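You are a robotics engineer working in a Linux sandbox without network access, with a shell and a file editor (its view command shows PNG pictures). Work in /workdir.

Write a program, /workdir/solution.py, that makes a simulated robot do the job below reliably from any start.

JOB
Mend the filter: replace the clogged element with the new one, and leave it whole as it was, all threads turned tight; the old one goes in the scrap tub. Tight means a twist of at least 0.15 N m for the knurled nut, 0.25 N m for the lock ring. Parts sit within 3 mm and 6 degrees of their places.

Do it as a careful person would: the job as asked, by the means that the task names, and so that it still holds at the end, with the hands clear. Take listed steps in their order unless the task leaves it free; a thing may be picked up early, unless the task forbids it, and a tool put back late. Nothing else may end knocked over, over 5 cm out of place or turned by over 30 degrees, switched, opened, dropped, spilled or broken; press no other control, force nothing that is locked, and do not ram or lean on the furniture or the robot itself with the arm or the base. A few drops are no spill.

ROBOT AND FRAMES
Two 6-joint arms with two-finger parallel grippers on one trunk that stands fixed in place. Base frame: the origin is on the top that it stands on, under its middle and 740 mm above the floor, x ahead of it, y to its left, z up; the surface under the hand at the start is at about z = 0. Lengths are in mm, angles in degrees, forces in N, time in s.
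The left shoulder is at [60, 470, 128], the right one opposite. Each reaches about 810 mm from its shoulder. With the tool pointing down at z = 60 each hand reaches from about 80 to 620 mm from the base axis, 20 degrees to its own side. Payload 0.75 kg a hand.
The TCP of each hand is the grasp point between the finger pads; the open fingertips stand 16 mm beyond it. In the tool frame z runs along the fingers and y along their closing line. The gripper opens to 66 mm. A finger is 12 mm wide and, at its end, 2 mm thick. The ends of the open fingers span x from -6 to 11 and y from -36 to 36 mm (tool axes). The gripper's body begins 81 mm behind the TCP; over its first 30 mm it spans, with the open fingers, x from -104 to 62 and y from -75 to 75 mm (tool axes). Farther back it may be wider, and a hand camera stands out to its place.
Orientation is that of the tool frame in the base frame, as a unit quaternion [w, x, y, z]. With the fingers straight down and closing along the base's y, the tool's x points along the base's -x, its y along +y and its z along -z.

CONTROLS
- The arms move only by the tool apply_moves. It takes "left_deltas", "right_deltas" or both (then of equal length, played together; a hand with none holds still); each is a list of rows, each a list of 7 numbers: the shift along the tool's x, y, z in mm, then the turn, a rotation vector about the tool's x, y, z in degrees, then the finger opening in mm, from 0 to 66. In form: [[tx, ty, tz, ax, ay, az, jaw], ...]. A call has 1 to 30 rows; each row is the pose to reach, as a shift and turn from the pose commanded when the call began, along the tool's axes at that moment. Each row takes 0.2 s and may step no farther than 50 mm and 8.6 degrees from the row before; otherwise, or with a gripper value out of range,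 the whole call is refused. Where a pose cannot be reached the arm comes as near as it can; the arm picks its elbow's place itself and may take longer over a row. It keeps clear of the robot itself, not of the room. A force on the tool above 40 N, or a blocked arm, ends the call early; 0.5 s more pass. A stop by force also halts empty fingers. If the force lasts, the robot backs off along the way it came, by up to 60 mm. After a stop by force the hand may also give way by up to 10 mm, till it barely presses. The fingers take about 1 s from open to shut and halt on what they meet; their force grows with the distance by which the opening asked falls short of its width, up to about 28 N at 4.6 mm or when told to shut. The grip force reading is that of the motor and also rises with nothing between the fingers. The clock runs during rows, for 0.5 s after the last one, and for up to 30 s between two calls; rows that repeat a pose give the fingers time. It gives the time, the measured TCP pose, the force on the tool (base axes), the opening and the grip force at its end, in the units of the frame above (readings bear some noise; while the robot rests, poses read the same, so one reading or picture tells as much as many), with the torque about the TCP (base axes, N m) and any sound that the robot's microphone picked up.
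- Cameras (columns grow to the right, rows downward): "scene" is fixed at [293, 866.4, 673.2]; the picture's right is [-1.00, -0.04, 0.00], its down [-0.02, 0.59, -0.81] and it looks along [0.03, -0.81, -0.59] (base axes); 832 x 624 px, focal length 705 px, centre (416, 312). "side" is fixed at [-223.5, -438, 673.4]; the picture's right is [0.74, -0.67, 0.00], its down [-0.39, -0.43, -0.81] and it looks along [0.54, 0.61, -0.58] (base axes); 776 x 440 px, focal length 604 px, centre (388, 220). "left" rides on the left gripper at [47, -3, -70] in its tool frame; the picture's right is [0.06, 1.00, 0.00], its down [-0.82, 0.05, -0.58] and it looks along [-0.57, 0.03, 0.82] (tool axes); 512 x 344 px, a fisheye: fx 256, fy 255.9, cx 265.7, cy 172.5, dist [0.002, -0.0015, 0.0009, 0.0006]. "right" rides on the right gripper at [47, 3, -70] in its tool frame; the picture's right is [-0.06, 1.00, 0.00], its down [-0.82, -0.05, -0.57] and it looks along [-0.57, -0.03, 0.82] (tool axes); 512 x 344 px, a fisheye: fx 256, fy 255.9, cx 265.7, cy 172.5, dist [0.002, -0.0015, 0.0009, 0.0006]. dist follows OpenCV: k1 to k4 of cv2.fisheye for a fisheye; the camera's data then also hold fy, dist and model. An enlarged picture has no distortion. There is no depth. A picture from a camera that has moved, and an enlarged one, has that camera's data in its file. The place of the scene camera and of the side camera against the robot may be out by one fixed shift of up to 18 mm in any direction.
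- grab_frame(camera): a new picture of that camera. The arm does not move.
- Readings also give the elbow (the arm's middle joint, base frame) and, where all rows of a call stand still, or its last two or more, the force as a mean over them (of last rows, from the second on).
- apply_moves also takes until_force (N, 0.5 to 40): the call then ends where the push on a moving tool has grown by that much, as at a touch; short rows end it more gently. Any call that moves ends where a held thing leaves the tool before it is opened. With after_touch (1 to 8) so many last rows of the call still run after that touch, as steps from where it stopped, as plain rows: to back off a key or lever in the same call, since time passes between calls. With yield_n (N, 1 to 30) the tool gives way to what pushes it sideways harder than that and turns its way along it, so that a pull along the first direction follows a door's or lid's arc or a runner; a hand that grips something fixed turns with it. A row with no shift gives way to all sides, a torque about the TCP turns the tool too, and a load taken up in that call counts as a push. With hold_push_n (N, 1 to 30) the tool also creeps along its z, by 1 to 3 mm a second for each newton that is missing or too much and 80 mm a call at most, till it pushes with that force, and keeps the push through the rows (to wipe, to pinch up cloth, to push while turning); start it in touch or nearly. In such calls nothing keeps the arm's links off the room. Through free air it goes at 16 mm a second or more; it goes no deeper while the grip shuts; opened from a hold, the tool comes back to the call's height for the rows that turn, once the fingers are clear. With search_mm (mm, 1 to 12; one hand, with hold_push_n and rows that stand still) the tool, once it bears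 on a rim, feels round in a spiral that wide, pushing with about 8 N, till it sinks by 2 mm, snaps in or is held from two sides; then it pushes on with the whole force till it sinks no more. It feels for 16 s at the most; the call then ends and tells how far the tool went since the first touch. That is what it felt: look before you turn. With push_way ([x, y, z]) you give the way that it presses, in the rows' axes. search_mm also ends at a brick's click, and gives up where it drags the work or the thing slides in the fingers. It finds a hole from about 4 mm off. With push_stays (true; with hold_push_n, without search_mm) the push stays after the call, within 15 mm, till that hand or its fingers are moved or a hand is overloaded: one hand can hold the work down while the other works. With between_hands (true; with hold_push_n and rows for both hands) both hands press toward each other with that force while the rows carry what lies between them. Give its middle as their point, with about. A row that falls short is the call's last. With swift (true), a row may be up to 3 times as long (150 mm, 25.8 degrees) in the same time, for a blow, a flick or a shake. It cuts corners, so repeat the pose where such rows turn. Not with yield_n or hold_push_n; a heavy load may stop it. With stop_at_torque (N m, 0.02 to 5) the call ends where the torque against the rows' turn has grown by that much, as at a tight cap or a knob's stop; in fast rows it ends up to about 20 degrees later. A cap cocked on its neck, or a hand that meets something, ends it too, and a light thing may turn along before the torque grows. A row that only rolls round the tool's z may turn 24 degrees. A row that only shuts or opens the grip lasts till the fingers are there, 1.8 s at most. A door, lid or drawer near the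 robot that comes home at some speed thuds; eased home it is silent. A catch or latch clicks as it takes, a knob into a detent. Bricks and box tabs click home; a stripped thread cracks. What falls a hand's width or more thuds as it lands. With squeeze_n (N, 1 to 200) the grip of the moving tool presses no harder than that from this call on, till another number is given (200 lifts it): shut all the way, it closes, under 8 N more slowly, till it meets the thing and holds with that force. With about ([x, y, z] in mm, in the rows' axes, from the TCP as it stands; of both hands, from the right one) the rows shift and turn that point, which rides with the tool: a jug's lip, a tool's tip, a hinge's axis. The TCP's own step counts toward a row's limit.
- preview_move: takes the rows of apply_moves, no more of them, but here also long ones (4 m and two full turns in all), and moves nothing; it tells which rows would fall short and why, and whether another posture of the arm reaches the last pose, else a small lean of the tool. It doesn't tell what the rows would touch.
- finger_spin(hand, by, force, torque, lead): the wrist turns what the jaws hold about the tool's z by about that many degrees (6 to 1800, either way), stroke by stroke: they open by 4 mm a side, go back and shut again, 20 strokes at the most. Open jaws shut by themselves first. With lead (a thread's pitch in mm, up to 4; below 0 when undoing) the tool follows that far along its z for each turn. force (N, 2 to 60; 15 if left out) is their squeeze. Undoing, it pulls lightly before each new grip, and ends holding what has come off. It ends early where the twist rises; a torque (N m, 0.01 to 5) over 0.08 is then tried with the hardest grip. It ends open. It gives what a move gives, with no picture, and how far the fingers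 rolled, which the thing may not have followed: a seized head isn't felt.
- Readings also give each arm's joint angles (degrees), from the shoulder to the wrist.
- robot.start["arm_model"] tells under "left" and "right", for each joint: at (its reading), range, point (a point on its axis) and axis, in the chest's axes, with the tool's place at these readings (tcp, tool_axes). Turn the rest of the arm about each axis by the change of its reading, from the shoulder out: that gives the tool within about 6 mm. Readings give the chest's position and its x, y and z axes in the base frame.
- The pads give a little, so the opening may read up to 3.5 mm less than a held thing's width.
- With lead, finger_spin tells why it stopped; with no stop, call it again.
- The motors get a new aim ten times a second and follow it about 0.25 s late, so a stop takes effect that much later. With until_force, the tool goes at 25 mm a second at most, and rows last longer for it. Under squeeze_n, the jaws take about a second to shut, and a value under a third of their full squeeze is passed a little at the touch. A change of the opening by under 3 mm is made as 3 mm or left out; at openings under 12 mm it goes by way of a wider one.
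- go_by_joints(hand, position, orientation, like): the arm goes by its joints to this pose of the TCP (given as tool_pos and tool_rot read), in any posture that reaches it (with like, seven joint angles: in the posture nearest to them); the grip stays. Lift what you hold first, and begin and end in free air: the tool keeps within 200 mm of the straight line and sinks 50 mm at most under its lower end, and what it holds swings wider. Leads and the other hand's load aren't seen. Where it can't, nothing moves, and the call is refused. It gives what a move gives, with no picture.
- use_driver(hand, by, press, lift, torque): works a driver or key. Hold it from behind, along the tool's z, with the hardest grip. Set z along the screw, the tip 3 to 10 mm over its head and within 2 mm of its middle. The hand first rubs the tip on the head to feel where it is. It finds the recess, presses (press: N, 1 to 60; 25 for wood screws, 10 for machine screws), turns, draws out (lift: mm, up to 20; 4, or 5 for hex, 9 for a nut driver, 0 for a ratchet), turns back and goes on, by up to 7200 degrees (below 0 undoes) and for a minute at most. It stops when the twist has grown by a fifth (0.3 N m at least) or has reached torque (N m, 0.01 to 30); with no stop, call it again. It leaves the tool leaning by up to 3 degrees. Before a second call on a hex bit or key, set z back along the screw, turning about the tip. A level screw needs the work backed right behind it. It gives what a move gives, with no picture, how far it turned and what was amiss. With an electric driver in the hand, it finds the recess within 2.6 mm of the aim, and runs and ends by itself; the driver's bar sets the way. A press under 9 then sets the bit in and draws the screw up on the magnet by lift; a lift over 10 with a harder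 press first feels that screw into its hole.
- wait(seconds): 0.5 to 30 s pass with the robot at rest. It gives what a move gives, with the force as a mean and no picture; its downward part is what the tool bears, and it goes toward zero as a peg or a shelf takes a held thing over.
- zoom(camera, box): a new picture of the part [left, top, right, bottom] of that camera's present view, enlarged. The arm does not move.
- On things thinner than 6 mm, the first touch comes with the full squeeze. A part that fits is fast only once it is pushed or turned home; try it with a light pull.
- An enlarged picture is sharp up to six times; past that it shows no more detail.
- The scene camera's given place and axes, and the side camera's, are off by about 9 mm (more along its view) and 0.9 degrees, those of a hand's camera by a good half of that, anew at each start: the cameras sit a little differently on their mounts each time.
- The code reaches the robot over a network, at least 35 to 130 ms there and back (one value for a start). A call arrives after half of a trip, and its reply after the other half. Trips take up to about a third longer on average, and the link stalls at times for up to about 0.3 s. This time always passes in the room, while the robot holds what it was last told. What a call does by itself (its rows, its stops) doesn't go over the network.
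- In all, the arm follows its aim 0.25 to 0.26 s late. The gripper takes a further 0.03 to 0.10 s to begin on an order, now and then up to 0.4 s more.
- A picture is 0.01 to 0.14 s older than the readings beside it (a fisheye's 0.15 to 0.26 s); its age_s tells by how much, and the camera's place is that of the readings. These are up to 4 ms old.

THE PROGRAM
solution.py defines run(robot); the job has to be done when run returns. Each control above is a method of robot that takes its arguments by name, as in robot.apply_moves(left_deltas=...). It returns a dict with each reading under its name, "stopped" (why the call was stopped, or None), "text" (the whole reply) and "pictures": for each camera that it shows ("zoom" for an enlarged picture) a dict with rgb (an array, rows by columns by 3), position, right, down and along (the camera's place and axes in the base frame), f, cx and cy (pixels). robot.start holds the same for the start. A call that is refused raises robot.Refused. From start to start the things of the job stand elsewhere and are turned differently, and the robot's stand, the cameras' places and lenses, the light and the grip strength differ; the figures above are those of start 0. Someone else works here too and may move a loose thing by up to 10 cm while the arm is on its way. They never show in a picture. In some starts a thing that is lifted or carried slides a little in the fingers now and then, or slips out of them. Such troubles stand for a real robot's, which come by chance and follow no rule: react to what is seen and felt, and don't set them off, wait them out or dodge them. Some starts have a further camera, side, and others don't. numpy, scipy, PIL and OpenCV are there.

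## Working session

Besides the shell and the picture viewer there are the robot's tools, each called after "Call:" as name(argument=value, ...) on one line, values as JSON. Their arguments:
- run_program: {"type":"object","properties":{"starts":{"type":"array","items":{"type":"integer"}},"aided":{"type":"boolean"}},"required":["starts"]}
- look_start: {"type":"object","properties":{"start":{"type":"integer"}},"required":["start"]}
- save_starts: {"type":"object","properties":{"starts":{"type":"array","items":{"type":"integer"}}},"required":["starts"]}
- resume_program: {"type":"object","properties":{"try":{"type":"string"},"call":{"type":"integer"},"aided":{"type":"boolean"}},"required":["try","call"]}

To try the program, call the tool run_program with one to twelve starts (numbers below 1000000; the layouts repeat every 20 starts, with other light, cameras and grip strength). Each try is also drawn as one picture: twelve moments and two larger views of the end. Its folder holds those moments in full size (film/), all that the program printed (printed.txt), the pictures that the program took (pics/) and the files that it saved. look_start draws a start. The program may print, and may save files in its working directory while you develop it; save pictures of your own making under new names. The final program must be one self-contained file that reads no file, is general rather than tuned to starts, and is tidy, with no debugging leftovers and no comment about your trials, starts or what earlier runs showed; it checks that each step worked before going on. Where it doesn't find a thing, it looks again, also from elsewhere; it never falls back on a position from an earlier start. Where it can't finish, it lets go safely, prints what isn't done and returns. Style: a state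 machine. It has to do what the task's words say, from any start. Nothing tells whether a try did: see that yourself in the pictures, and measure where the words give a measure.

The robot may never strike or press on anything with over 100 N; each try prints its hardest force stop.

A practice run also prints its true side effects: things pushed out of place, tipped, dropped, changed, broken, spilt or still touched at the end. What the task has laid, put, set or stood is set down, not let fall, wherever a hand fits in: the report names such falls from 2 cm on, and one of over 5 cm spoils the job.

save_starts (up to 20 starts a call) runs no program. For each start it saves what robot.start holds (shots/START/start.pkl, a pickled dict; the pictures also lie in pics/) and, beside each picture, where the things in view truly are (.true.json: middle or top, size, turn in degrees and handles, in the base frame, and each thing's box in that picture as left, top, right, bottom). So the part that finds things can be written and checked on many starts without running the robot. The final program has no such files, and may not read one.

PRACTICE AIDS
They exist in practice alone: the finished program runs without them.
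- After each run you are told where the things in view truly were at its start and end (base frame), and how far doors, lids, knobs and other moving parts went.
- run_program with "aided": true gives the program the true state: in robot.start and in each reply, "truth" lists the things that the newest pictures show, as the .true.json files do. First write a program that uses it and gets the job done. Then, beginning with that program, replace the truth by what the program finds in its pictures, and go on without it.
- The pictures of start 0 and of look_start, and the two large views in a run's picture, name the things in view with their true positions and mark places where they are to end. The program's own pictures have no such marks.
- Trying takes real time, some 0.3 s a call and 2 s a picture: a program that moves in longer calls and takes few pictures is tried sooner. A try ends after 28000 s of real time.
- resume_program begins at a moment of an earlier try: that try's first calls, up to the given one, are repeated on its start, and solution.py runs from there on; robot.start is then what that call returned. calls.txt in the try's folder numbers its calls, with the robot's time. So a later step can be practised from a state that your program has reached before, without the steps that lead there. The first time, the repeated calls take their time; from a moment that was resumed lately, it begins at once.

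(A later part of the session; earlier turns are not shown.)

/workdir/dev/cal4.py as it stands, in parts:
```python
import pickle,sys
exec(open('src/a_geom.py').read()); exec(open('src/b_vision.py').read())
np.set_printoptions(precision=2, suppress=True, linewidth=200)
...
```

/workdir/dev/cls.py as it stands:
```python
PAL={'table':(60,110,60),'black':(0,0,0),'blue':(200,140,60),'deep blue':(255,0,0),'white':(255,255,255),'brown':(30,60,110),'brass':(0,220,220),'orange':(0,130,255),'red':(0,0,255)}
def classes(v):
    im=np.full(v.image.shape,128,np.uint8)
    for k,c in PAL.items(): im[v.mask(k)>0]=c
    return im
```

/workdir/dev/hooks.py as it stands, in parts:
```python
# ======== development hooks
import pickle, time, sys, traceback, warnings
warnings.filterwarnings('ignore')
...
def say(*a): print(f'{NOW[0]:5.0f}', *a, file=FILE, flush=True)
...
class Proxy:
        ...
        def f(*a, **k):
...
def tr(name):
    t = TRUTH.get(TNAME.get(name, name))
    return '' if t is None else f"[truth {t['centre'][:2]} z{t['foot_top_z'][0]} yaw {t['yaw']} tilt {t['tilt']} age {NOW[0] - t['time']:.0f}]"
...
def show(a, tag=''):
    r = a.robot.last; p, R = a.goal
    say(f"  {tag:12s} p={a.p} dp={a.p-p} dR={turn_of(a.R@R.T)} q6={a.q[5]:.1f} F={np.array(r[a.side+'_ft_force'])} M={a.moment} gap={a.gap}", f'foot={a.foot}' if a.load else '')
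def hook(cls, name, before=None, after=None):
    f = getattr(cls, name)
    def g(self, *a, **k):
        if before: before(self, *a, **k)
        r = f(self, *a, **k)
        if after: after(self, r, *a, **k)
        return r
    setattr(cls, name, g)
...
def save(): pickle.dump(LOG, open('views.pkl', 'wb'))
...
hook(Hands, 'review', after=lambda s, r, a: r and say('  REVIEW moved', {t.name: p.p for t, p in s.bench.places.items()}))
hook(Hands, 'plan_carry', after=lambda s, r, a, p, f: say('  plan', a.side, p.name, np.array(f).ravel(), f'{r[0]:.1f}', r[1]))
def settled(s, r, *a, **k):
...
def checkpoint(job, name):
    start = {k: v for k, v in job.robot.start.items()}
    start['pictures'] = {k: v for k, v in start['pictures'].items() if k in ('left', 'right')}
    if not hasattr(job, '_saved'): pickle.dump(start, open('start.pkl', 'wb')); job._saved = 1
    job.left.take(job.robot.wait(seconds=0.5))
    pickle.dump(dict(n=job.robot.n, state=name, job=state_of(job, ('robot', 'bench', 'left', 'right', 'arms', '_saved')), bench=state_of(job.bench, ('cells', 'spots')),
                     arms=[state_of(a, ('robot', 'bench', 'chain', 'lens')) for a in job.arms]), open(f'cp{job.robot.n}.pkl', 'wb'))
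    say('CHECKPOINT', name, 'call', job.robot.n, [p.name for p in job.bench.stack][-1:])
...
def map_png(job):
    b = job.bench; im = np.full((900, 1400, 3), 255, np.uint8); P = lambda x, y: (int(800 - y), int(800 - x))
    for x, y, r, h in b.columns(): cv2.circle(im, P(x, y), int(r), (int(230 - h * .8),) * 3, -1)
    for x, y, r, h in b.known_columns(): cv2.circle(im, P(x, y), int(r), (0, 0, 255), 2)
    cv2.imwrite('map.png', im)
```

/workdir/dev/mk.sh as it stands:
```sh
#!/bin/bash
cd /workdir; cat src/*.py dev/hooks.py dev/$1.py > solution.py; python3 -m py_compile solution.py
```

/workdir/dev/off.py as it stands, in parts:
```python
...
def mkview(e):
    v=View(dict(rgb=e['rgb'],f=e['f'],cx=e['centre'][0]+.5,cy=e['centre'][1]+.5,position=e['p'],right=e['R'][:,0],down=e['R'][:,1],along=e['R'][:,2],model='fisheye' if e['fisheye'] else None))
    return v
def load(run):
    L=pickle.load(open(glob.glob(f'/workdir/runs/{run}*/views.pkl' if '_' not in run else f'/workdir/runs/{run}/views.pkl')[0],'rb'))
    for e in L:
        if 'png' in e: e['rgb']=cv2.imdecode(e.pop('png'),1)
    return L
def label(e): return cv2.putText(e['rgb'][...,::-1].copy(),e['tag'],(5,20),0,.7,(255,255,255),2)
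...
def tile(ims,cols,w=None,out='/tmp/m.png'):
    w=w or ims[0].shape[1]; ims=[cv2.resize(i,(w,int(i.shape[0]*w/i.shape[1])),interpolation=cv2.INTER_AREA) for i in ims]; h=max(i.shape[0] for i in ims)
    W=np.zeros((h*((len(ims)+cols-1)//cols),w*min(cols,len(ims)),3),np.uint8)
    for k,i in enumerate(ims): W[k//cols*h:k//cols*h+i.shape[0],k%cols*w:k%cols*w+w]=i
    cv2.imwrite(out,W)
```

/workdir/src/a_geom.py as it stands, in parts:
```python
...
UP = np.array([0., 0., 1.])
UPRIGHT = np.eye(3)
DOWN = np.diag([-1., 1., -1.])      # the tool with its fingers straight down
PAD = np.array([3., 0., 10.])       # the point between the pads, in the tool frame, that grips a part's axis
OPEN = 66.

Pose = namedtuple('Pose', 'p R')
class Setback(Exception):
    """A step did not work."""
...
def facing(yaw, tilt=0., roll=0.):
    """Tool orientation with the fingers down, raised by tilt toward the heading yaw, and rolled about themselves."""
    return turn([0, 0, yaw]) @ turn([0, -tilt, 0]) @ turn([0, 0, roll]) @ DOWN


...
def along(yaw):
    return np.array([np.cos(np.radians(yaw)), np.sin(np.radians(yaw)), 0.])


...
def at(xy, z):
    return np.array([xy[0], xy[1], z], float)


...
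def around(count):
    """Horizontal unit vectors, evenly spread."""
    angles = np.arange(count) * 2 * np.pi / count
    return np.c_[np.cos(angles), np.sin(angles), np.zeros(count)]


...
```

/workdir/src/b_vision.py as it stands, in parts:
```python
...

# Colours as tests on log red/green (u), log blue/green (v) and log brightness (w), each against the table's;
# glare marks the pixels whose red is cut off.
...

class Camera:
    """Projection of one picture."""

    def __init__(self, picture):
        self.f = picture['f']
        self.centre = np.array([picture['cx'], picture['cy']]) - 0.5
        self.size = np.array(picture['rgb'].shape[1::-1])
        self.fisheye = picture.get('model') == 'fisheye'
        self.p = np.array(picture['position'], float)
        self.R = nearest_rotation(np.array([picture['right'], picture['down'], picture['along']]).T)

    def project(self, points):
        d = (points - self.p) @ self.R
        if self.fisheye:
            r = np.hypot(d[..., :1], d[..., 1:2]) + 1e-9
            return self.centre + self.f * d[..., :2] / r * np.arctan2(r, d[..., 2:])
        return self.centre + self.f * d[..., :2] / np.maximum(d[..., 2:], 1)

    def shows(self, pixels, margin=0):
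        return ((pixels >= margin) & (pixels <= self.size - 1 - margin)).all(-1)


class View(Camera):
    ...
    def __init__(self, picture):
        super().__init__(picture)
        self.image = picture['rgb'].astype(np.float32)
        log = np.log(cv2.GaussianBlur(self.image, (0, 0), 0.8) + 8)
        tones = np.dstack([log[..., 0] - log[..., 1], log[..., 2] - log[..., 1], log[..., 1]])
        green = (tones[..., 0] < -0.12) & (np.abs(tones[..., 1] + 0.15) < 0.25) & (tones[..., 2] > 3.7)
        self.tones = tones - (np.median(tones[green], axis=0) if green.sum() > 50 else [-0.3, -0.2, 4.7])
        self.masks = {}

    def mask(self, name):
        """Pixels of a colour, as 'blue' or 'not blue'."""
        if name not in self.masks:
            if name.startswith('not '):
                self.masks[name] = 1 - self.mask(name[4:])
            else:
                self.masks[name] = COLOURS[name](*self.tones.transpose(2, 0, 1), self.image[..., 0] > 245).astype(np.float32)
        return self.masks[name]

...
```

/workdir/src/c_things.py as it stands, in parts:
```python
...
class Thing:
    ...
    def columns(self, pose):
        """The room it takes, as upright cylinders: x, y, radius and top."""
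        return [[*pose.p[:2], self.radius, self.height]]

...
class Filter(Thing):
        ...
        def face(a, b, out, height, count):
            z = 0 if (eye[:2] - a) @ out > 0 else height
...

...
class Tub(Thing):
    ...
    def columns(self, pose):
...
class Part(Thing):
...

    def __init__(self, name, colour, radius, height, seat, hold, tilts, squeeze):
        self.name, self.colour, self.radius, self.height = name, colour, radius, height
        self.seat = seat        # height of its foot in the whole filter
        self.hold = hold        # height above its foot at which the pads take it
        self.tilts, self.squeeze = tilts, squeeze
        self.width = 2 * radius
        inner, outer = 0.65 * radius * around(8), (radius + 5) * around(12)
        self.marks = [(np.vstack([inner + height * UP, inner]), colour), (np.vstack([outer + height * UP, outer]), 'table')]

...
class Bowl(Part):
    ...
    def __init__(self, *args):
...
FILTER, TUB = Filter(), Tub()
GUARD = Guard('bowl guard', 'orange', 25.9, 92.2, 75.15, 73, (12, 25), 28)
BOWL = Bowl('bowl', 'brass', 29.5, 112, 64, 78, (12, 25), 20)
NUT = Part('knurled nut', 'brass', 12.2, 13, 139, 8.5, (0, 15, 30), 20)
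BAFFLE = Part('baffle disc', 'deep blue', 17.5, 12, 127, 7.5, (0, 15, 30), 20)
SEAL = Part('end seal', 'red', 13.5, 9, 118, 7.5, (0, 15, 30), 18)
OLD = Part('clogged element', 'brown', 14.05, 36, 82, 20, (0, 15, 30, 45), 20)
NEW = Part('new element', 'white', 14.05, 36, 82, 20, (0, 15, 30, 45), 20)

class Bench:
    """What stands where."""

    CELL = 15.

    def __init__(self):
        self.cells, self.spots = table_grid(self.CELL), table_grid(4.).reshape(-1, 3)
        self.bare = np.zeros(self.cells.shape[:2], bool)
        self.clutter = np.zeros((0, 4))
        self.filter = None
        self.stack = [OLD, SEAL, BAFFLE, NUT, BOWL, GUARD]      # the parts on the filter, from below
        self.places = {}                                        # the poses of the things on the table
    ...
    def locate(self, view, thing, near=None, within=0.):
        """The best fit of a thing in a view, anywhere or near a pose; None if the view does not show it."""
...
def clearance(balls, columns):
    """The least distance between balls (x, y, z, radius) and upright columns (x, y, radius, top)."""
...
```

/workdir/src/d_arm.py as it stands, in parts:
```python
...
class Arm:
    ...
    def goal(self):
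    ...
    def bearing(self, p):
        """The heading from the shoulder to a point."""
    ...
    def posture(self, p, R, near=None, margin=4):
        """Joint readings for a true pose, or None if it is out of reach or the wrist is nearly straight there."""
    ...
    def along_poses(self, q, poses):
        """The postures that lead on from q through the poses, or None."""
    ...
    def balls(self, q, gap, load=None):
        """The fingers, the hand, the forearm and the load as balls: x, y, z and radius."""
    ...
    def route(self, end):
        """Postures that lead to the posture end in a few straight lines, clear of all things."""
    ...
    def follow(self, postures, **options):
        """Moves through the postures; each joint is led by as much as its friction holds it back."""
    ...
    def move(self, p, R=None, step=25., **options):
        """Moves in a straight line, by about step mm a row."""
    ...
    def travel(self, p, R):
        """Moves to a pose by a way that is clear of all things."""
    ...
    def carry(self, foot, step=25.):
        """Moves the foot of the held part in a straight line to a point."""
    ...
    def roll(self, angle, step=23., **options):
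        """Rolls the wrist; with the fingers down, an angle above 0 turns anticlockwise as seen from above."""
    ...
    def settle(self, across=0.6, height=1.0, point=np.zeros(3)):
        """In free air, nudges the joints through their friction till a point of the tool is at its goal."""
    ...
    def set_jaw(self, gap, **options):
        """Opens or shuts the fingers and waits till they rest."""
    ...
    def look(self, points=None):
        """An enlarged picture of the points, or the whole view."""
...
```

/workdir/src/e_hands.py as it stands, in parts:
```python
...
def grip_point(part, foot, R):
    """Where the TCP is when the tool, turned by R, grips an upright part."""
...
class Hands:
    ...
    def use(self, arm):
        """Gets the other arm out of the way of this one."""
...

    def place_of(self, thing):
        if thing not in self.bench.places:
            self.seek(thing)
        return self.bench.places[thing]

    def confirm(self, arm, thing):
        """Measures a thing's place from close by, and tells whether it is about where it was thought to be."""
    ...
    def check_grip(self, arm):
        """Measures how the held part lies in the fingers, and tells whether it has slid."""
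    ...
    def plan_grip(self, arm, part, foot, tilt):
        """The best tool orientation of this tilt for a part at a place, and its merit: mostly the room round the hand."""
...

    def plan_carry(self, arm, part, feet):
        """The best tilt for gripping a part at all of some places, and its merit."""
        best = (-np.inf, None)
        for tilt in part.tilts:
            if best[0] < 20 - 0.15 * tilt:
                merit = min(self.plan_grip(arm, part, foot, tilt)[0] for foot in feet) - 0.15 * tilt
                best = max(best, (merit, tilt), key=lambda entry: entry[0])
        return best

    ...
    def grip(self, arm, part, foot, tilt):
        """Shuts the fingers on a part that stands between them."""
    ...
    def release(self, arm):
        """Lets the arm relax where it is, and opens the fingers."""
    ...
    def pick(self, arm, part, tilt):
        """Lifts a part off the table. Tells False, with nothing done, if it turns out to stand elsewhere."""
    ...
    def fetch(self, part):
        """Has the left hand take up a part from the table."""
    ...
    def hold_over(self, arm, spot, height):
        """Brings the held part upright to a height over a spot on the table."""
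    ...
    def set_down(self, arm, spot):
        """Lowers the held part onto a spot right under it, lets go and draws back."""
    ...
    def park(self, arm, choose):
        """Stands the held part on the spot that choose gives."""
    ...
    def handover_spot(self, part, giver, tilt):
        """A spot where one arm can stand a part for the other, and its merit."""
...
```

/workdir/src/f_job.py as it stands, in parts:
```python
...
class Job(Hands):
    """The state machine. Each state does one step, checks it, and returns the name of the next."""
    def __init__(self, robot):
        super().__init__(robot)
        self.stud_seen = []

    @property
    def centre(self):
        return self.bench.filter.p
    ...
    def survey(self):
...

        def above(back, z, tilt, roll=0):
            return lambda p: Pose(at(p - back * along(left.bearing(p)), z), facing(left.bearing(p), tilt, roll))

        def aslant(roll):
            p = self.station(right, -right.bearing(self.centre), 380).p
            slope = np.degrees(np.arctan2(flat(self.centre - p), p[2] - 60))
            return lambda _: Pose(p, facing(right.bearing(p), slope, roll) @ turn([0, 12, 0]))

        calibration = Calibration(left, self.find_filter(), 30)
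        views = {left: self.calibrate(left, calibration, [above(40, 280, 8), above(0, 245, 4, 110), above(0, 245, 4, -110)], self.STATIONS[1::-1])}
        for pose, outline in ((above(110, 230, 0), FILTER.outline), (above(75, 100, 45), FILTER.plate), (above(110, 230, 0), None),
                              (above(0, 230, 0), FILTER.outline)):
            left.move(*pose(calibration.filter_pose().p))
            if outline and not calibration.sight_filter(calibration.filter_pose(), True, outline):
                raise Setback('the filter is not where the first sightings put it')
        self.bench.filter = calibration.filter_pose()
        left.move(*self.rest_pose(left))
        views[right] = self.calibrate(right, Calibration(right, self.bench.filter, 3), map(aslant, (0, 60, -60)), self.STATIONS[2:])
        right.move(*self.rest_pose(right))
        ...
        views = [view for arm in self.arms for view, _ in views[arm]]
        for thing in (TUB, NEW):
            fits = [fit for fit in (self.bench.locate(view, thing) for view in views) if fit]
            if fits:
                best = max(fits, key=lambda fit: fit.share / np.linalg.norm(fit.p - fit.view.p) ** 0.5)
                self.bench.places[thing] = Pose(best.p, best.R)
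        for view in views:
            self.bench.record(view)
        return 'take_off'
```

View /tmp/m.png

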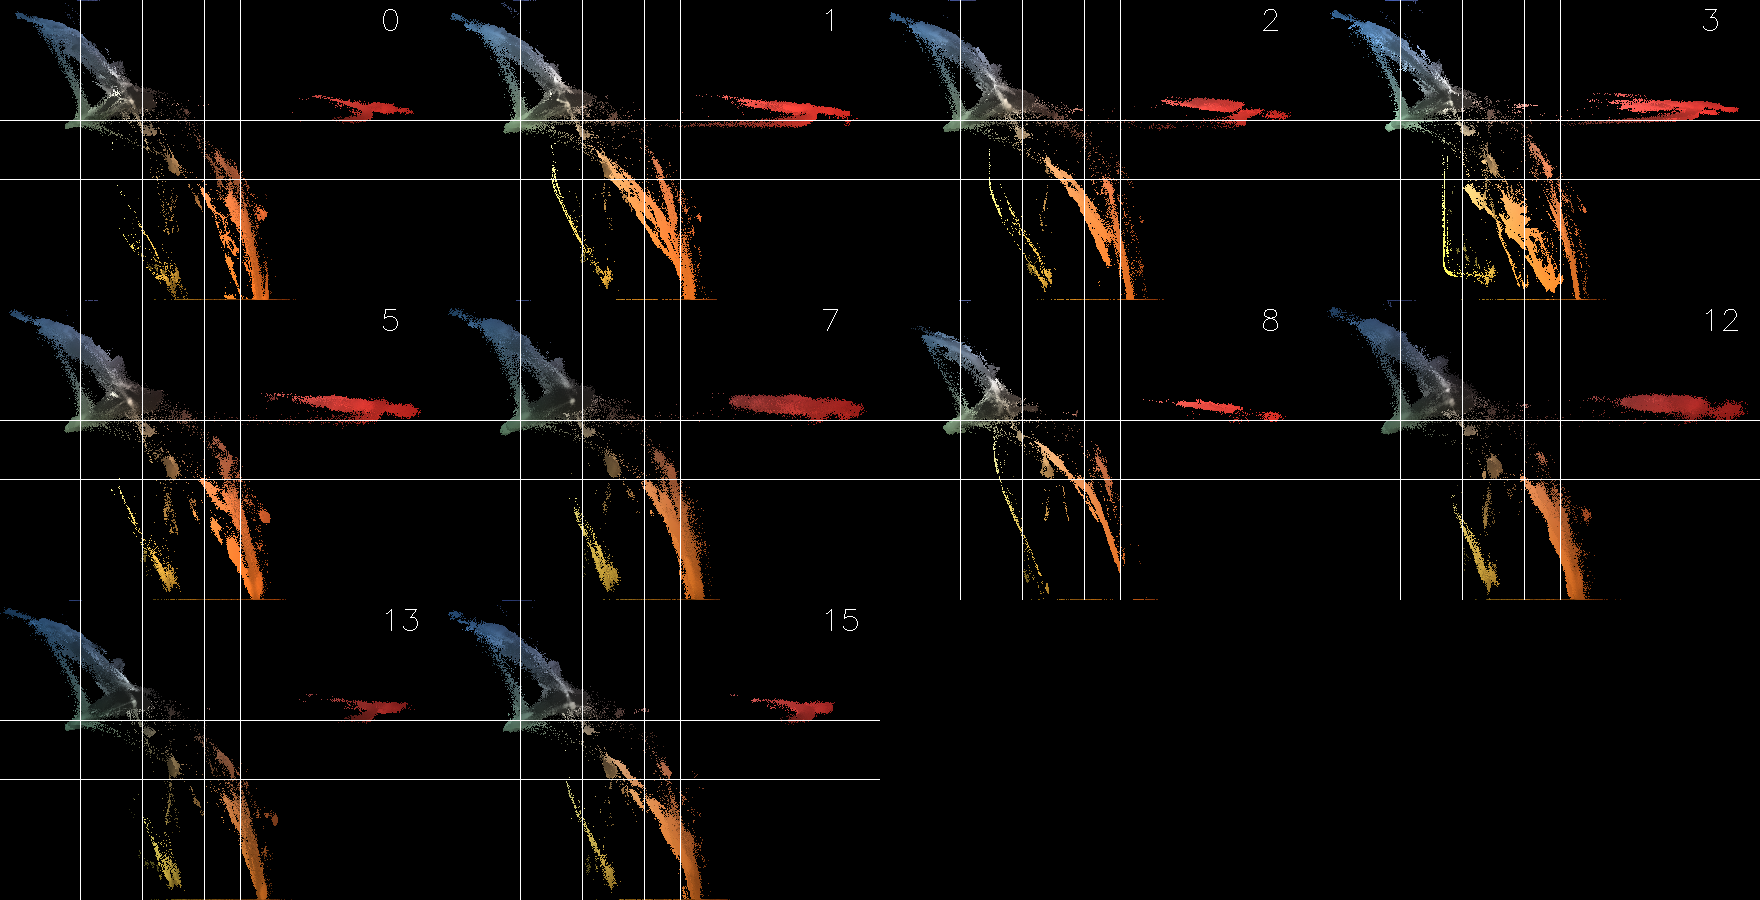

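```bash
cd /workdir; python3 - <<'E'
import re
s=open('src/b_vision.py').read()
a=s.index("# Colours as tests"); b=s.index("class Camera")
s=s[:a]+'''# Colours as tests on log red/green (u), log blue/green (v) and log brightness (w), each against the table's, and on
# hue and chroma, the angle and the distance from white. Glare marks the pixels whose red is cut off.
Tones = namedtuple('Tones', 'u v w hue chroma glare')
COLOURS = {
    'table': lambda t: (np.hypot(t.u, t.v) < 0.13) & (t.w > -0.8),
    'black': lambda t: t.w < -0.75,
    'dim': lambda t: t.w < -0.4,
    'white': lambda t: (t.chroma < 0.14) & (t.w > -0.45),
    'blue': lambda t: (t.v > 0.25) & (t.u < 0.15),
    'deep blue': lambda t: (t.v > 0.5) & (t.u < 0.15),
    'orange': lambda t: (t.chroma > 0.2) & (t.hue < -28) & (t.hue > -68 - 14 * t.glare),
    'brass': lambda t: (t.chroma > 0.25) & (t.hue < -68) & (t.hue > -115),
    'red': lambda t: (t.chroma > 0.36) & (np.abs(t.hue) < 18),
    'brown': lambda t: (t.u > 0.31) & (t.u < 0.62) & (np.abs(t.v) < 0.16) & (t.w < 0),
}


'''+s[b:]
s=s.replace('''        self.tones = tones - (np.median(tones[green], axis=0) if green.sum() > 50 else [-0.3, -0.2, 4.7])
''','''        u, v, w = (tones - (np.median(tones[green], axis=0) if green.sum() > 50 else [-0.3, -0.2, 4.7])).transpose(2, 0, 1)
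        self.tones = Tones(u, v, w, np.degrees(np.arctan2(v - 0.1, u - 0.24)), np.hypot(v - 0.1, u - 0.24), self.image[..., 0] > 245)
''')
s=s.replace("COLOURS[name](*self.tones.transpose(2, 0, 1), self.image[..., 0] > 245)","COLOURS[name](self.tones)")
open('src/b_vision.py','w').write(s)
E
cat > /tmp/t.py <<'E'
exec(open('dev/off.py').read()); exec(open('dev/cls.py').read())
ims=[]; b=Bench()
T={0:(320,150),1:(320,150),2:(320,50),3:(270,100),5:(270,150),7:(270,150),8:(320,50),12:(270,100),13:(270,150),15:(320,150)}
for s in T:
    L=load(f'020_start{s}'); out=[]
    for e in [e for e in L if 'calibrate' in e['tag']][:3]:
        v=mkview(e); f=b.locate(v,FILTER,Pose(at(T[s],0),UPRIGHT),90); out.append(f and (f.count,round(f.share,2)))
    print(s,out)
    e=[e for e in L if 'sight_filter' in e['tag']][0]; v=mkview(e); ims+= [label(e),classes(v)]
tile(ims,8,220)
E
python3 /tmp/t.py
```

```text
0 [(153, 0.88), (147, 0.85), (172, 0.93)]
1 [(111, 0.83), (122, 0.87), (158, 0.93)]
2 [(108, 0.74), (130, 0.86), (170, 0.92)]
3 [(121, 0.81), (120, 0.83), (168, 0.94)]
5 [(105, 0.77), (135, 0.85), (177, 0.95)]
7 [(111, 0.82), (142, 0.87), (174, 0.93)]
8 [(139, 0.83), (150, 0.9), (160, 0.89)]
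12 [(126, 0.82), (135, 0.88), (160, 0.95)]
13 [(141, 0.87), (144, 0.86), (177, 0.96)]
15 [(145, 0.86), (125, 0.86), (163, 0.94)]
```

View /tmp/m.png

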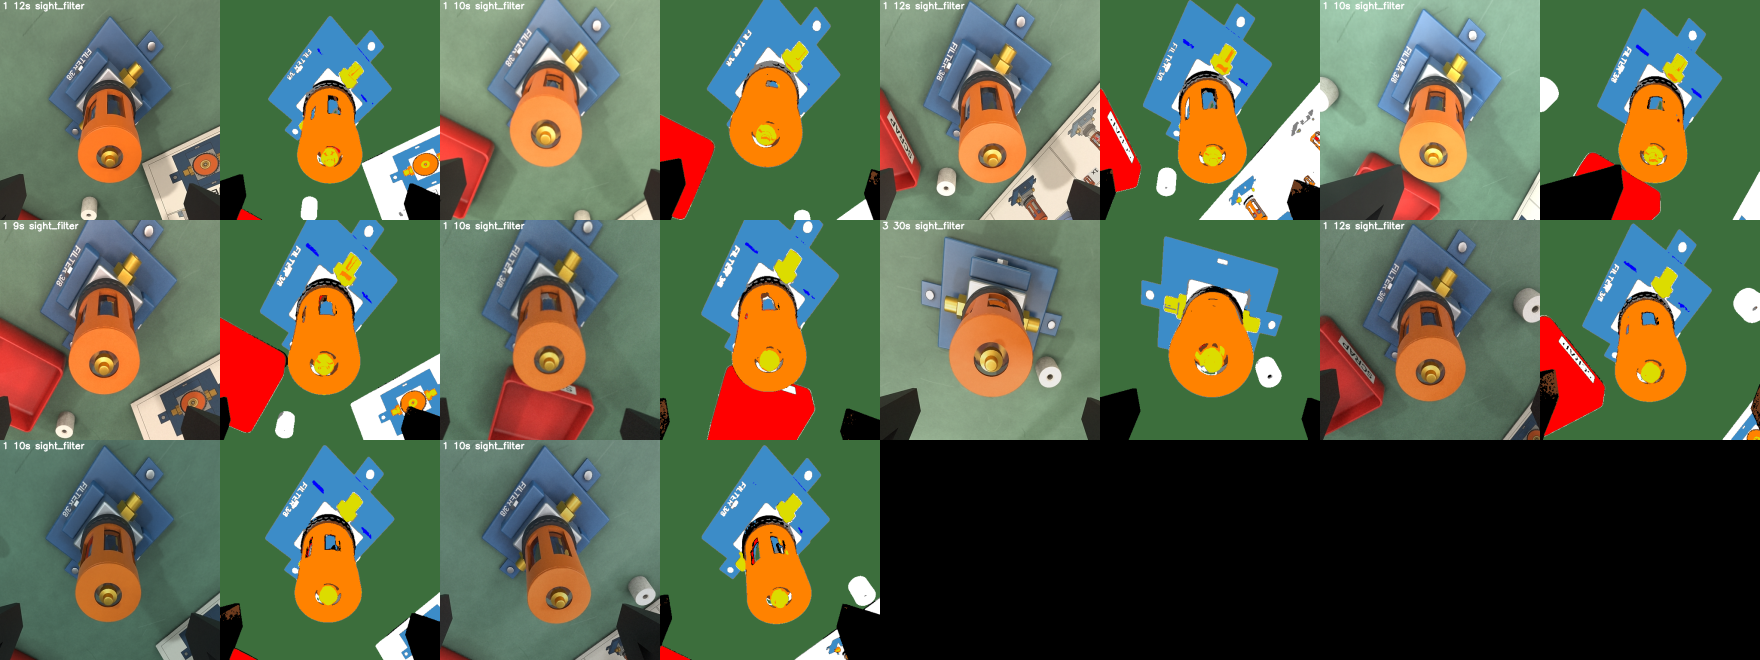

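```bash
cd /workdir; python3 - <<'E'
s=open('src/b_vision.py').read()
s=s.replace("(t.v > 0.5) & (t.u < 0.15)","(t.v > 0.53) & (t.u < 0.15)")
open('src/b_vision.py','w').write(s)

s=open('src/a_geom.py').read()
s=s.replace("PAD = np.array([3., 0., 10.])       # the point between the pads, in the tool frame, that grips a part's axis\n","")
open('src/a_geom.py','w').write(s)

s=open('src/c_things.py').read()
s=s.replace('''    def __init__(self, name, colour, radius, height, seat, hold, tilts, squeeze):
''','''    def __init__(self, name, colour, radius, height, seat, hold, tilts, squeeze, pad=3.):
''')
s=s.replace('''        self.tilts, self.squeeze = tilts, squeeze
''','''        self.pad = np.array([pad, 0, 10])       # the point between the pads, in the tool frame, that takes its axis
        self.tilts, self.squeeze = tilts, squeeze
''')
s=s.replace("(0, 15, 30), 20)\nBAFFLE","(0, 15, 30), 20, pad=0.5)\nBAFFLE")
open('src/c_things.py','w').write(s)

s=open('src/e_hands.py').read()
s=s.replace("R @ PAD","R @ part.pad")
s=s.replace('''    def place_of(self, thing):''','''    def face(self, arm, point, distance):
        """Aims the fingers at a point from a distance, as steeply as the arm can."""
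        for tilt in (0, 15, 30, 45, 60):
            R = facing(arm.bearing(point), tilt)
            end = arm.posture(point - distance * R[:, 2], R)
            if end is not None and clearance(arm.balls(end, OPEN, arm.load), self.bench.columns()) > 20:
                return self.use(arm).follow(arm.route(end))

    def place_of(self, thing):''')
open('src/e_hands.py','w').write(s)

s=open('src/f_job.py').read()
s=s.replace('''        self.stud_seen = []
''','''        self.stud_seen = []
        self.tight = {NUT: True, BOWL: True}
        self.scrapped = False
''')
s=s.replace('''        def above(back, z, tilt, roll=0):
            return lambda p: Pose(at(p - back * along(left.bearing(p)), z), facing(left.bearing(p), tilt, roll))
''','''        def above(back, z, tilt, roll=0, swing=0):
            return lambda p: Pose(at(p - back * along(left.bearing(p) + swing), z), facing(left.bearing(p) + swing, tilt, roll))
''')
s=s.replace("(above(75, 100, 45), FILTER.plate)","(above(75, 100, 45, swing=25), FILTER.plate)")
s=s.replace("        return 'take_off'\n","        return 'choose'\n")
s+='''
    def choose(self):
        """Picks the next step from what is on the filter and in the hands."""
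        stack = self.bench.stack
        if OLD in stack:
            if self.left.load:
                return 'put_aside'
            if stack[-1] is NUT:
                return 'undo_nut'
            return 'undo_ring' if stack[-1] is BOWL and self.tight[BOWL] else 'take_off'
        if not self.scrapped:
            return 'scrap'
        if stack and not self.tight.get(stack[-1], True):
            return 'tighten_nut' if stack[-1] is NUT else 'tighten_ring'
        return 'put_on' if GUARD not in stack else 'inspect'

    # -- taking apart

    def reach_for(self, part, foot, R):
        """Brings the open fingers down round a part on the filter."""
        arm, p = self.use(self.left), grip_point(part, foot, R)
        arm.set_jaw(part.width + 14)
        arm.travel(at(p, self.top + 35), R)
        arm.settle(1.5, 4)
        arm.move(p + 8 * UP, step=6)
        arm.settle(1, 2)
        arm.move(p, step=2.5)
        arm.settle(0.8, 0.8)

    def lift_clear(self):
        """Lifts the held part straight off the filter."""
        arm, part = self.left, self.left.load.part
        height = self.top + (26 if part is BOWL else 14)
        arm.carry(at(self.stud, arm.foot[2] + 15), step=3)
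        arm.carry(at(self.stud, height), step=7)
        if arm.foot[2] < height - 8:
            raise Setback(f'the {part.name} does not come off')
        self.check_grip(arm)
        self.bench.stack.remove(part)

    def take_off(self):
        arm, part = self.left, self.bench.stack[-1]
        foot, tilt = at(self.stud, part.seat), part.tilts[0]
        if part is OLD:
            merit, best = self.plan_carry(arm, OLD, [self.place_of(TUB).p + TUB.floor * UP], OLD.tilts[:2])
            tilt = best if merit > 0 else tilt
        self.reach_for(part, foot, facing(self.yaw, tilt))
        self.grip(arm, part, foot, tilt)
        if part in (BAFFLE, SEAL, OLD):
            self.check_grip(arm)
            self.stud_seen.append(arm.foot)
        self.lift_clear()
        return 'choose'

    def put_aside(self):
        self.park(self.left, self.parking_spot)
        return 'choose'

    def ring_pose(self, swing, z, back=0.):
        """The fingers come at the ring aslant, from a heading that is swing more than the arm's own."""
        R = facing(self.yaw + swing, 45)
        return Pose(at(self.centre - back * along(self.yaw + swing), z) - R @ [3, 0, 7], R)

    def sweep(self, start, end, z, back=0., step=8., **options):
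        """Swings the hand round the ring."""
        swings = np.linspace(start, end, int(abs(end - start) / step) + 2)[1:]
        self.left.follow(self.left.along_poses(self.left.aim, [self.ring_pose(swing, z, back) for swing in swings]), **options)

    def come_to_ring(self, z):
        arm = self.use(self.left)
        arm.set_jaw(OPEN)
        arm.travel(*self.ring_pose(RING.swings[0], 100, 70))
        arm.move(*self.ring_pose(RING.swings[0], z, 25), step=12)

    def grip_ring(self, swing, z):
        arm = self.left
        arm.move(*self.ring_pose(swing, z), step=8)
        arm.settle(1.5, 1.5)
        arm.set_jaw(0, squeeze_n=RING.squeeze)
        if not -5 < arm.gap - RING.width < 2:
            raise Setback('the fingers have missed the lock ring')

    def swing_back(self, start, end, z):
        """Lets go of the ring and swings round it at a distance."""
        self.left.set_jaw(OPEN)
        self.left.move(*self.ring_pose(start, z, 25), step=12)
        if start != end:
            self.sweep(start, end, z, 25)

    def gives_way(self):
        """Pulls lightly upward on what the fingers hold, and tells whether it came along."""
        arm = self.left
        p, before = arm.goal.p, arm.p[2]
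        arm.move(p + 8 * UP, step=4)
        rise = arm.p[2] - before
        arm.move(p, step=4)
        return rise > 3.5

    def undo_ring(self):
        (near, far), z = RING.swings, RING.hold
        self.come_to_ring(z)
        for stroke in range(24):
            self.grip_ring(near, z)
            z = min(z + RING.pitch * (far - near) / 360, RING.hold + 7)
            self.sweep(near, far, z)
            free = stroke > 9 and self.gives_way()
            self.swing_back(far, near, z)
            if free:
                self.left.move(*self.ring_pose(near, 100, 70))
                self.tight[BOWL] = False
                return 'choose'
        raise Setback('the lock ring does not come loose')

    def undo_nut(self):
        arm, foot = self.left, at(self.stud, NUT.seat)
        self.reach_for(NUT, foot, facing(self.yaw, 0, -150))
        self.tight[NUT] = False
        for stroke in range(16):
            self.grip(arm, NUT, foot, 0)
            arm.roll(300)
            foot[2] = min(foot[2] + 300 / 360, NUT.seat + 7)
            if stroke > 4 and self.gives_way():
                self.lift_clear()
                arm.roll(-150)
                return 'choose'
            arm.load = None
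            arm.set_jaw(NUT.width + 12)
            arm.roll(-300)
            arm.move(grip_point(NUT, foot, arm.goal.R))
            arm.settle(1, 1)
        raise Setback('the nut does not come loose')

    def scrap(self):
        """Stands the old element in the tub, with the hand that has room there."""
        spot = self.place_of(TUB).p + TUB.floor * UP
        arm = next((arm for arm in self.arms if arm.load), None)
        if arm is None:
            place = self.place_of(OLD).p
            plans = [(*self.plan_carry(arm, OLD, feet), arm) for feet in ([place, spot], [place]) for arm in self.arms]
            merit, tilt, arm = max(plans[:2], key=lambda plan: plan[0])
            if merit < -5:
                merit, tilt, arm = max(plans[2:], key=lambda plan: plan[0])
            self.pick(arm, OLD, tilt)
        elif self.plan_grip(arm, OLD, spot, arm.load.tilt)[0] < -1:
            self.park(arm, lambda part: self.handover_spot(part, arm, arm.load.tilt))
        else:
            self.face(arm, spot, 220)
            if self.confirm(arm, TUB):
                spot = self.bench.places[TUB].p + TUB.floor * UP
                self.hold_over(arm, spot, 60)
                self.set_down(arm, spot)
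                del self.bench.places[OLD]
                self.scrapped = True
        return 'choose'

    # -- building up

    def put_on(self):
        arm, part = self.left, (NEW, SEAL, BAFFLE, NUT, BOWL, GUARD)[len(self.bench.stack)]
        if not arm.load:
            self.fetch(part)
            return 'choose'
        entry = {BOWL: 139, GUARD: 164}.get(part, 150)
        height = self.top + (26 if part is BOWL else 14)

        def upright():
            return facing(self.yaw + (20 if arm.load.tilt > 22 else 0), arm.load.tilt, 150 if part is NUT else 0)

        self.use(arm).travel(at(self.stud, height) - upright() @ arm.load.foot, upright())
        self.check_grip(arm)
        arm.move(at(self.stud, height) - upright() @ arm.load.foot, upright(), step=8)
        depth = min(10, entry - part.seat) if part is not NUT else 7
        for shift in (0 * UP, *(2.2 * around(6))):
            arm.carry(at(self.stud + shift, entry + 6), step=3)
            arm.settle(0.5, 1.5, arm.load.foot)
            arm.carry(at(self.stud + shift, entry - depth), step=2)
            if arm.foot[2] < entry - depth / 2 + (part is NUT):
                break
        else:
            raise Setback(f'the {part.name} does not go on')
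        if part is NUT:
            return 'start_nut'
        arm.carry(at(self.stud, part.seat + 6), step=4)
        arm.carry(at(self.stud, part.seat - 3), step=2)
        if part is GUARD:
            return 'push_guard'
        if arm.foot[2] > part.seat + 2.5:
            raise Setback(f'the {part.name} does not go down to its seat')
        self.release(arm)
        self.bench.stack.append(part)
        arm.move(at(arm.p, self.top + 35), step=8)
        return 'choose'
'''
open('src/f_job.py','w').write(s)

s=open('src/e_hands.py').read()
s=s.replace("def plan_carry(self, arm, part, feet):","def plan_carry(self, arm, part, feet, tilts=None):").replace("for tilt in part.tilts:","for tilt in tilts or part.tilts:")
open('src/e_hands.py','w').write(s)
s=open('src/c_things.py').read()
s=s.replace("\n\n\nclass Bench:","\nRING = namedtuple('Ring', 'width hold pitch squeeze swings')(59, 65.5, 2, 25, (20, 112))\n\n\nclass Bench:")
open('src/c_things.py','w').write(s)
s=open('dev/hooks.py').read()
s=s.replace("after=lambda s, r, a, p, f: say('  plan'","after=lambda s, r, a, p, f, *x: say('  plan'")
s+='''hook(Job, 'gives_way', after=lambda s, r: say('  gives_way', r))
hook(Arm, 'carry', after=lambda s, r, f, **k: say('    carry', f, 'miss', s.foot - f, 'F', np.array(s.robot.last[s.side + '_ft_force'])))
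def drive(job, state, stop=()):
    try:
        while state not in stop:
            say('STATE', state); t0 = time.process_time()
            state = getattr(job, state)()
            if time.process_time() - t0 > 20: say('   cpu', time.process_time() - t0)
            if state == 'choose':
                state = job.choose(); checkpoint(job, state); say('   ', *[f'{t.name} {p.p[:2]}' for t, p in job.bench.places.items()])
                if not os.path.exists('map.png'): map_png(job)
        checkpoint(job, state)
    except Exception as e:
        say(traceback.format_exc()); print('FAILED in', state, repr(e))
        for a in job.arms: show(a, a.side); a.look()
        job.robot.grab_frame(camera='scene'); say(*[n + tr(n) + '\\n' for n in TRUTH])
    finally: save()
    return state
'''
s=s.replace("import pickle, time, sys,","import os, pickle, time, sys,")
open('dev/hooks.py','w').write(s)
E
cat > dev/s2.py <<'E'
def run(robot):
    drive(Job(Proxy(robot)), 'survey', ('start_nut',))
E
dev/mk.sh s2
```

```text
(no output)
```

Call:
run_program(starts=[0,2,3,5,8,12], aided=true)

```text
start 0: the program ran to its end; ended at 200 s after 107 calls; force stops 0; side effects: filter guard is still touched; picture: runs/021_start0/film.png
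truly, at the start (base frame, mm): swirl vane middle [320.0, 150.0, 76.0], turned -90.0 degrees; new element middle [428.0, -16.0, 18.0], turned 24.0 degrees; end seal middle [320.0, 150.0, 122.0], turned -90.0 degrees; baffle disc middle [320.0, 150.0, 133.0], turned -90.0 degrees; clear filter bowl middle [320.0, 150.0, 120.0], turned -90.0 degrees; knurled nut middle [320.0, 150.0, 145.0], turned -90.0 degrees; lock ring middle [320.0, 150.0, 64.0], turned -90.0 degrees; bowl guard middle [320.0, 150.0, 121.0], turned -90.0 degrees; clogged element middle [320.0, 150.0, 100.0], turned -90.0 degrees; scrap tub top [350.0, -180.0, 4.0], turned -90.0 degrees; scrap tub middle [350.0, -180.0, 23.0], turned -90.0 degrees; leaflet middle [584.0, 282.0, 133.0], turned -106.0 degrees
truly, at the end (base frame, mm): swirl vane middle [320.0, 150.0, 76.0], turned -90.0 degrees; new element middle [428.0, -16.0, 18.0], turned 24.0 degrees; end seal middle [320.0, 150.0, 122.0], turned -90.0 degrees; baffle disc middle [320.0, 150.0, 133.0], turned -90.0 degrees; clear filter bowl middle [320.0, 150.0, 120.0], turned -90.0 degrees; knurled nut middle [320.0, 150.0, 145.0], turned -90.0 degrees; lock ring middle [320.0, 150.0, 64.0], turned -90.0 degrees; bowl guard middle [322.0, 150.0, 235.0], turned -90.0 degrees; clogged element middle [320.0, 150.0, 100.0], turned -90.0 degrees; scrap tub top [350.0, -180.0, 4.0], turned -90.0 degrees; leaflet middle [584.0, 282.0, 133.0], turned -106.0 degrees; scrap tub middle [350.0, -180.0, 23.0], turned -90.0 degrees
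FAILED in put_aside Setback('the left arm finds no way')

start 2: the program ran to its end; ended at 200 s after 108 calls; force stops 0; side effects: filter guard is still touched; picture: runs/021_start2/film.png
truly, at the start (base frame, mm): swirl vane middle [320.0, 50.0, 76.0], turned -90.0 degrees; new element middle [342.0, -95.0, 18.0], turned -78.0 degrees; baffle disc middle [320.0, 50.0, 133.0], turned -90.0 degrees; clear filter bowl middle [320.0, 50.0, 120.0], turned -90.0 degrees; knurled nut middle [320.0, 50.0, 145.0], turned -90.0 degrees; lock ring middle [320.0, 50.0, 64.0], turned -90.0 degrees; bowl guard middle [320.0, 50.0, 121.0], turned -90.0 degrees; clogged element middle [320.0, 50.0, 100.0], turned -90.0 degrees; scrap tub top [212.0, -105.0, 4.0], turned 136.0 degrees; scrap tub middle [212.0, -105.0, 23.0], turned 136.0 degrees; leaflet middle [534.0, -73.0, 133.0], turned -91.0 degrees
truly, at the end (base frame, mm): swirl vane middle [320.0, 50.0, 76.0], turned -90.0 degrees; new element middle [342.0, -95.0, 18.0], turned -78.0 degrees; end seal middle [320.0, 50.0, 122.0], turned -90.0 degrees; baffle disc middle [320.0, 50.0, 133.0], turned -90.0 degrees; clear filter bowl middle [320.0, 50.0, 120.0], turned -90.0 degrees; knurled nut middle [320.0, 50.0, 145.0], turned -90.0 degrees; lock ring middle [320.0, 50.0, 64.0], turned -90.0 degrees; bowl guard middle [320.0, 51.0, 237.0], turned -90.0 degrees; clogged element middle [320.0, 50.0, 100.0], turned -90.0 degrees; scrap tub top [212.0, -105.0, 4.0], turned 136.0 degrees; leaflet middle [534.0, -73.0, 133.0], turned -91.0 degrees; scrap tub middle [212.0, -105.0, 23.0], turned 136.0 degrees
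FAILED in put_aside Setback('the left arm finds no way')

start 3: the program ran to its end; ended at 196 s after 106 calls; force stops 0; side effects: filter guard is still touched; picture: runs/021_start3/film.png
truly, at the start (base frame, mm): swirl vane middle [270.0, 100.0, 76.0], turned -90.0 degrees; new element middle [158.0, 20.0, 18.0], turned 154.0 degrees; baffle disc middle [270.0, 100.0, 133.0], turned -90.0 degrees; clear filter bowl middle [270.0, 100.0, 120.0], turned -90.0 degrees; knurled nut middle [270.0, 100.0, 145.0], turned -90.0 degrees; lock ring middle [270.0, 100.0, 64.0], turned -90.0 degrees; bowl guard middle [270.0, 100.0, 121.0], turned -90.0 degrees; clogged element middle [270.0, 100.0, 100.0], turned -90.0 degrees; scrap tub top [290.0, -96.0, 4.0], turned -95.0 degrees; leaflet middle [561.0, 122.0, 133.0], turned -70.0 degrees; scrap tub middle [290.0, -96.0, 23.0], turned -95.0 degrees; air hose parcel middle [620.0, -430.0, 45.0], turned -85.0 degrees
truly, at the end (base frame, mm): swirl vane middle [270.0, 100.0, 76.0], turned -90.0 degrees; new element middle [158.0, 20.0, 18.0], turned 154.0 degrees; end seal middle [270.0, 100.0, 122.0], turned -90.0 degrees; baffle disc middle [270.0, 100.0, 133.0], turned -90.0 degrees; clear filter bowl middle [270.0, 100.0, 120.0], turned -90.0 degrees; knurled nut middle [270.0, 100.0, 145.0], turned -90.0 degrees; lock ring middle [270.0, 100.0, 64.0], turned -90.0 degrees; bowl guard middle [270.0, 99.0, 236.0], turned -90.0 degrees; clogged element middle [270.0, 100.0, 100.0], turned -90.0 degrees; scrap tub top [290.0, -96.0, 4.0], turned -95.0 degrees; scrap tub middle [290.0, -96.0, 23.0], turned -95.0 degrees; leaflet middle [561.0, 122.0, 133.0], turned -70.0 degrees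; air hose parcel middle [620.0, -430.0, 45.0], turned -85.0 degrees
FAILED in put_aside Setback('the left arm finds no way')

start 5: the program ran to its end; ended at 195 s after 110 calls; force stops 0; side effects: filter guard is still touched; picture: runs/021_start5/film.png
truly, at the start (base frame, mm): swirl vane middle [270.0, 150.0, 76.0], turned -90.0 degrees; new element middle [329.0, -39.0, 18.0], turned -111.0 degrees; end seal middle [270.0, 150.0, 122.0], turned -90.0 degrees; baffle disc middle [270.0, 150.0, 133.0], turned -90.0 degrees; clear filter bowl middle [270.0, 150.0, 120.0], turned -90.0 degrees; knurled nut middle [270.0, 150.0, 145.0], turned -90.0 degrees; lock ring middle [270.0, 150.0, 64.0], turned -90.0 degrees; bowl guard middle [270.0, 150.0, 121.0], turned -90.0 degrees; clogged element middle [270.0, 150.0, 100.0], turned -90.0 degrees; scrap tub top [214.0, -9.0, 4.0], turned -86.0 degrees; leaflet middle [549.0, 222.0, 133.0], turned -107.0 degrees; scrap tub middle [214.0, -9.0, 23.0], turned -86.0 degrees; air hose parcel middle [620.0, -380.0, 45.0], turned -85.0 degrees
truly, at the end (base frame, mm): swirl vane middle [270.0, 150.0, 76.0], turned -90.0 degrees; new element middle [329.0, -39.0, 18.0], turned -111.0 degrees; end seal middle [270.0, 150.0, 122.0], turned -90.0 degrees; baffle disc middle [270.0, 150.0, 133.0], turned -90.0 degrees; clear filter bowl middle [270.0, 150.0, 120.0], turned -90.0 degrees; knurled nut middle [270.0, 150.0, 145.0], turned -90.0 degrees; lock ring middle [270.0, 150.0, 64.0], turned -90.0 degrees; bowl guard middle [270.0, 150.0, 235.0], turned -90.0 degrees; clogged element middle [270.0, 150.0, 100.0], turned -90.0 degrees; scrap tub top [214.0, -9.0, 4.0], turned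 -86.0 degrees; scrap tub middle [214.0, -9.0, 23.0], turned -86.0 degrees; leaflet middle [549.0, 222.0, 133.0], turned -107.0 degrees; air hose parcel middle [620.0, -380.0, 45.0], turned -85.0 degrees
FAILED in put_aside Setback('the left arm finds no way')

start 8: the program ran to its end; ended at 121 s after 65 calls; force stops 0; side effects: none; picture: runs/021_start8/film.png
truly, at the start (base frame, mm): swirl vane middle [320.0, 50.0, 76.0], turned -90.0 degrees; new element middle [267.0, -33.0, 18.0], turned 105.0 degrees; clear filter bowl middle [320.0, 50.0, 120.0], turned -90.0 degrees; knurled nut middle [320.0, 50.0, 145.0], turned -90.0 degrees; lock ring middle [320.0, 50.0, 64.0], turned -90.0 degrees; bowl guard middle [320.0, 50.0, 121.0], turned -90.0 degrees; clogged element middle [320.0, 50.0, 100.0], turned -90.0 degrees; scrap tub top [388.0, -167.0, 4.0], turned -151.0 degrees; scrap tub middle [388.0, -167.0, 23.0], turned -151.0 degrees; leaflet middle [634.0, 45.0, 133.0], turned -94.0 degrees
truly, at the end (base frame, mm): swirl vane middle [320.0, 50.0, 76.0], turned -90.0 degrees; new element middle [267.0, -33.0, 18.0], turned 105.0 degrees; end seal middle [320.0, 50.0, 122.0], turned -90.0 degrees; baffle disc middle [320.0, 50.0, 133.0], turned -90.0 degrees; clear filter bowl middle [320.0, 50.0, 120.0], turned -90.0 degrees; knurled nut middle [320.0, 50.0, 145.0], turned -90.0 degrees; lock ring middle [320.0, 50.0, 64.0], turned -90.0 degrees; bowl guard middle [320.0, 50.0, 121.0], turned -90.0 degrees; clogged element middle [320.0, 50.0, 100.0], turned -90.0 degrees; scrap tub top [388.0, -167.0, 4.0], turned -151.0 degrees; scrap tub middle [388.0, -167.0, 23.0], turned -151.0 degrees
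FAILED in survey Setback('the right camera does not show the filter')

start 12: the program ran to its end; ended at 199 s after 109 calls; force stops 0; side effects: filter guard is still touched; picture: runs/021_start12/film.png
truly, at the start (base frame, mm): swirl vane middle [270.0, 100.0, 76.0], turned -90.0 degrees; new element middle [370.0, 173.0, 18.0], turned 83.0 degrees; clear filter bowl middle [270.0, 100.0, 120.0], turned -90.0 degrees; knurled nut middle [270.0, 100.0, 145.0], turned -90.0 degrees; lock ring middle [270.0, 100.0, 64.0], turned -90.0 degrees; bowl guard middle [270.0, 100.0, 121.0], turned -90.0 degrees; clogged element middle [270.0, 100.0, 100.0], turned -90.0 degrees; scrap tub top [201.0, -57.0, 4.0], turned 154.0 degrees; scrap tub middle [201.0, -57.0, 23.0], turned 154.0 degrees; leaflet middle [566.0, 185.0, 133.0], turned -75.0 degrees
truly, at the end (base frame, mm): swirl vane middle [270.0, 100.0, 76.0], turned -90.0 degrees; new element middle [370.0, 173.0, 18.0], turned 83.0 degrees; end seal middle [270.0, 100.0, 122.0], turned -90.0 degrees; baffle disc middle [270.0, 100.0, 133.0], turned -90.0 degrees; clear filter bowl middle [270.0, 100.0, 120.0], turned -90.0 degrees; knurled nut middle [270.0, 100.0, 145.0], turned -90.0 degrees; lock ring middle [270.0, 100.0, 64.0], turned -90.0 degrees; bowl guard middle [270.0, 101.0, 235.0], turned -90.0 degrees; clogged element middle [270.0, 100.0, 100.0], turned -90.0 degrees; scrap tub top [201.0, -57.0, 4.0], turned 154.0 degrees; scrap tub middle [201.0, -57.0, 23.0], turned 154.0 degrees; leaflet middle [566.0, 185.0, 133.0], turned -75.0 degrees; air hose parcel middle [620.0, -430.0, 45.0], turned -85.0 degrees
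FAILED in put_aside Setback('the left arm finds no way')
```

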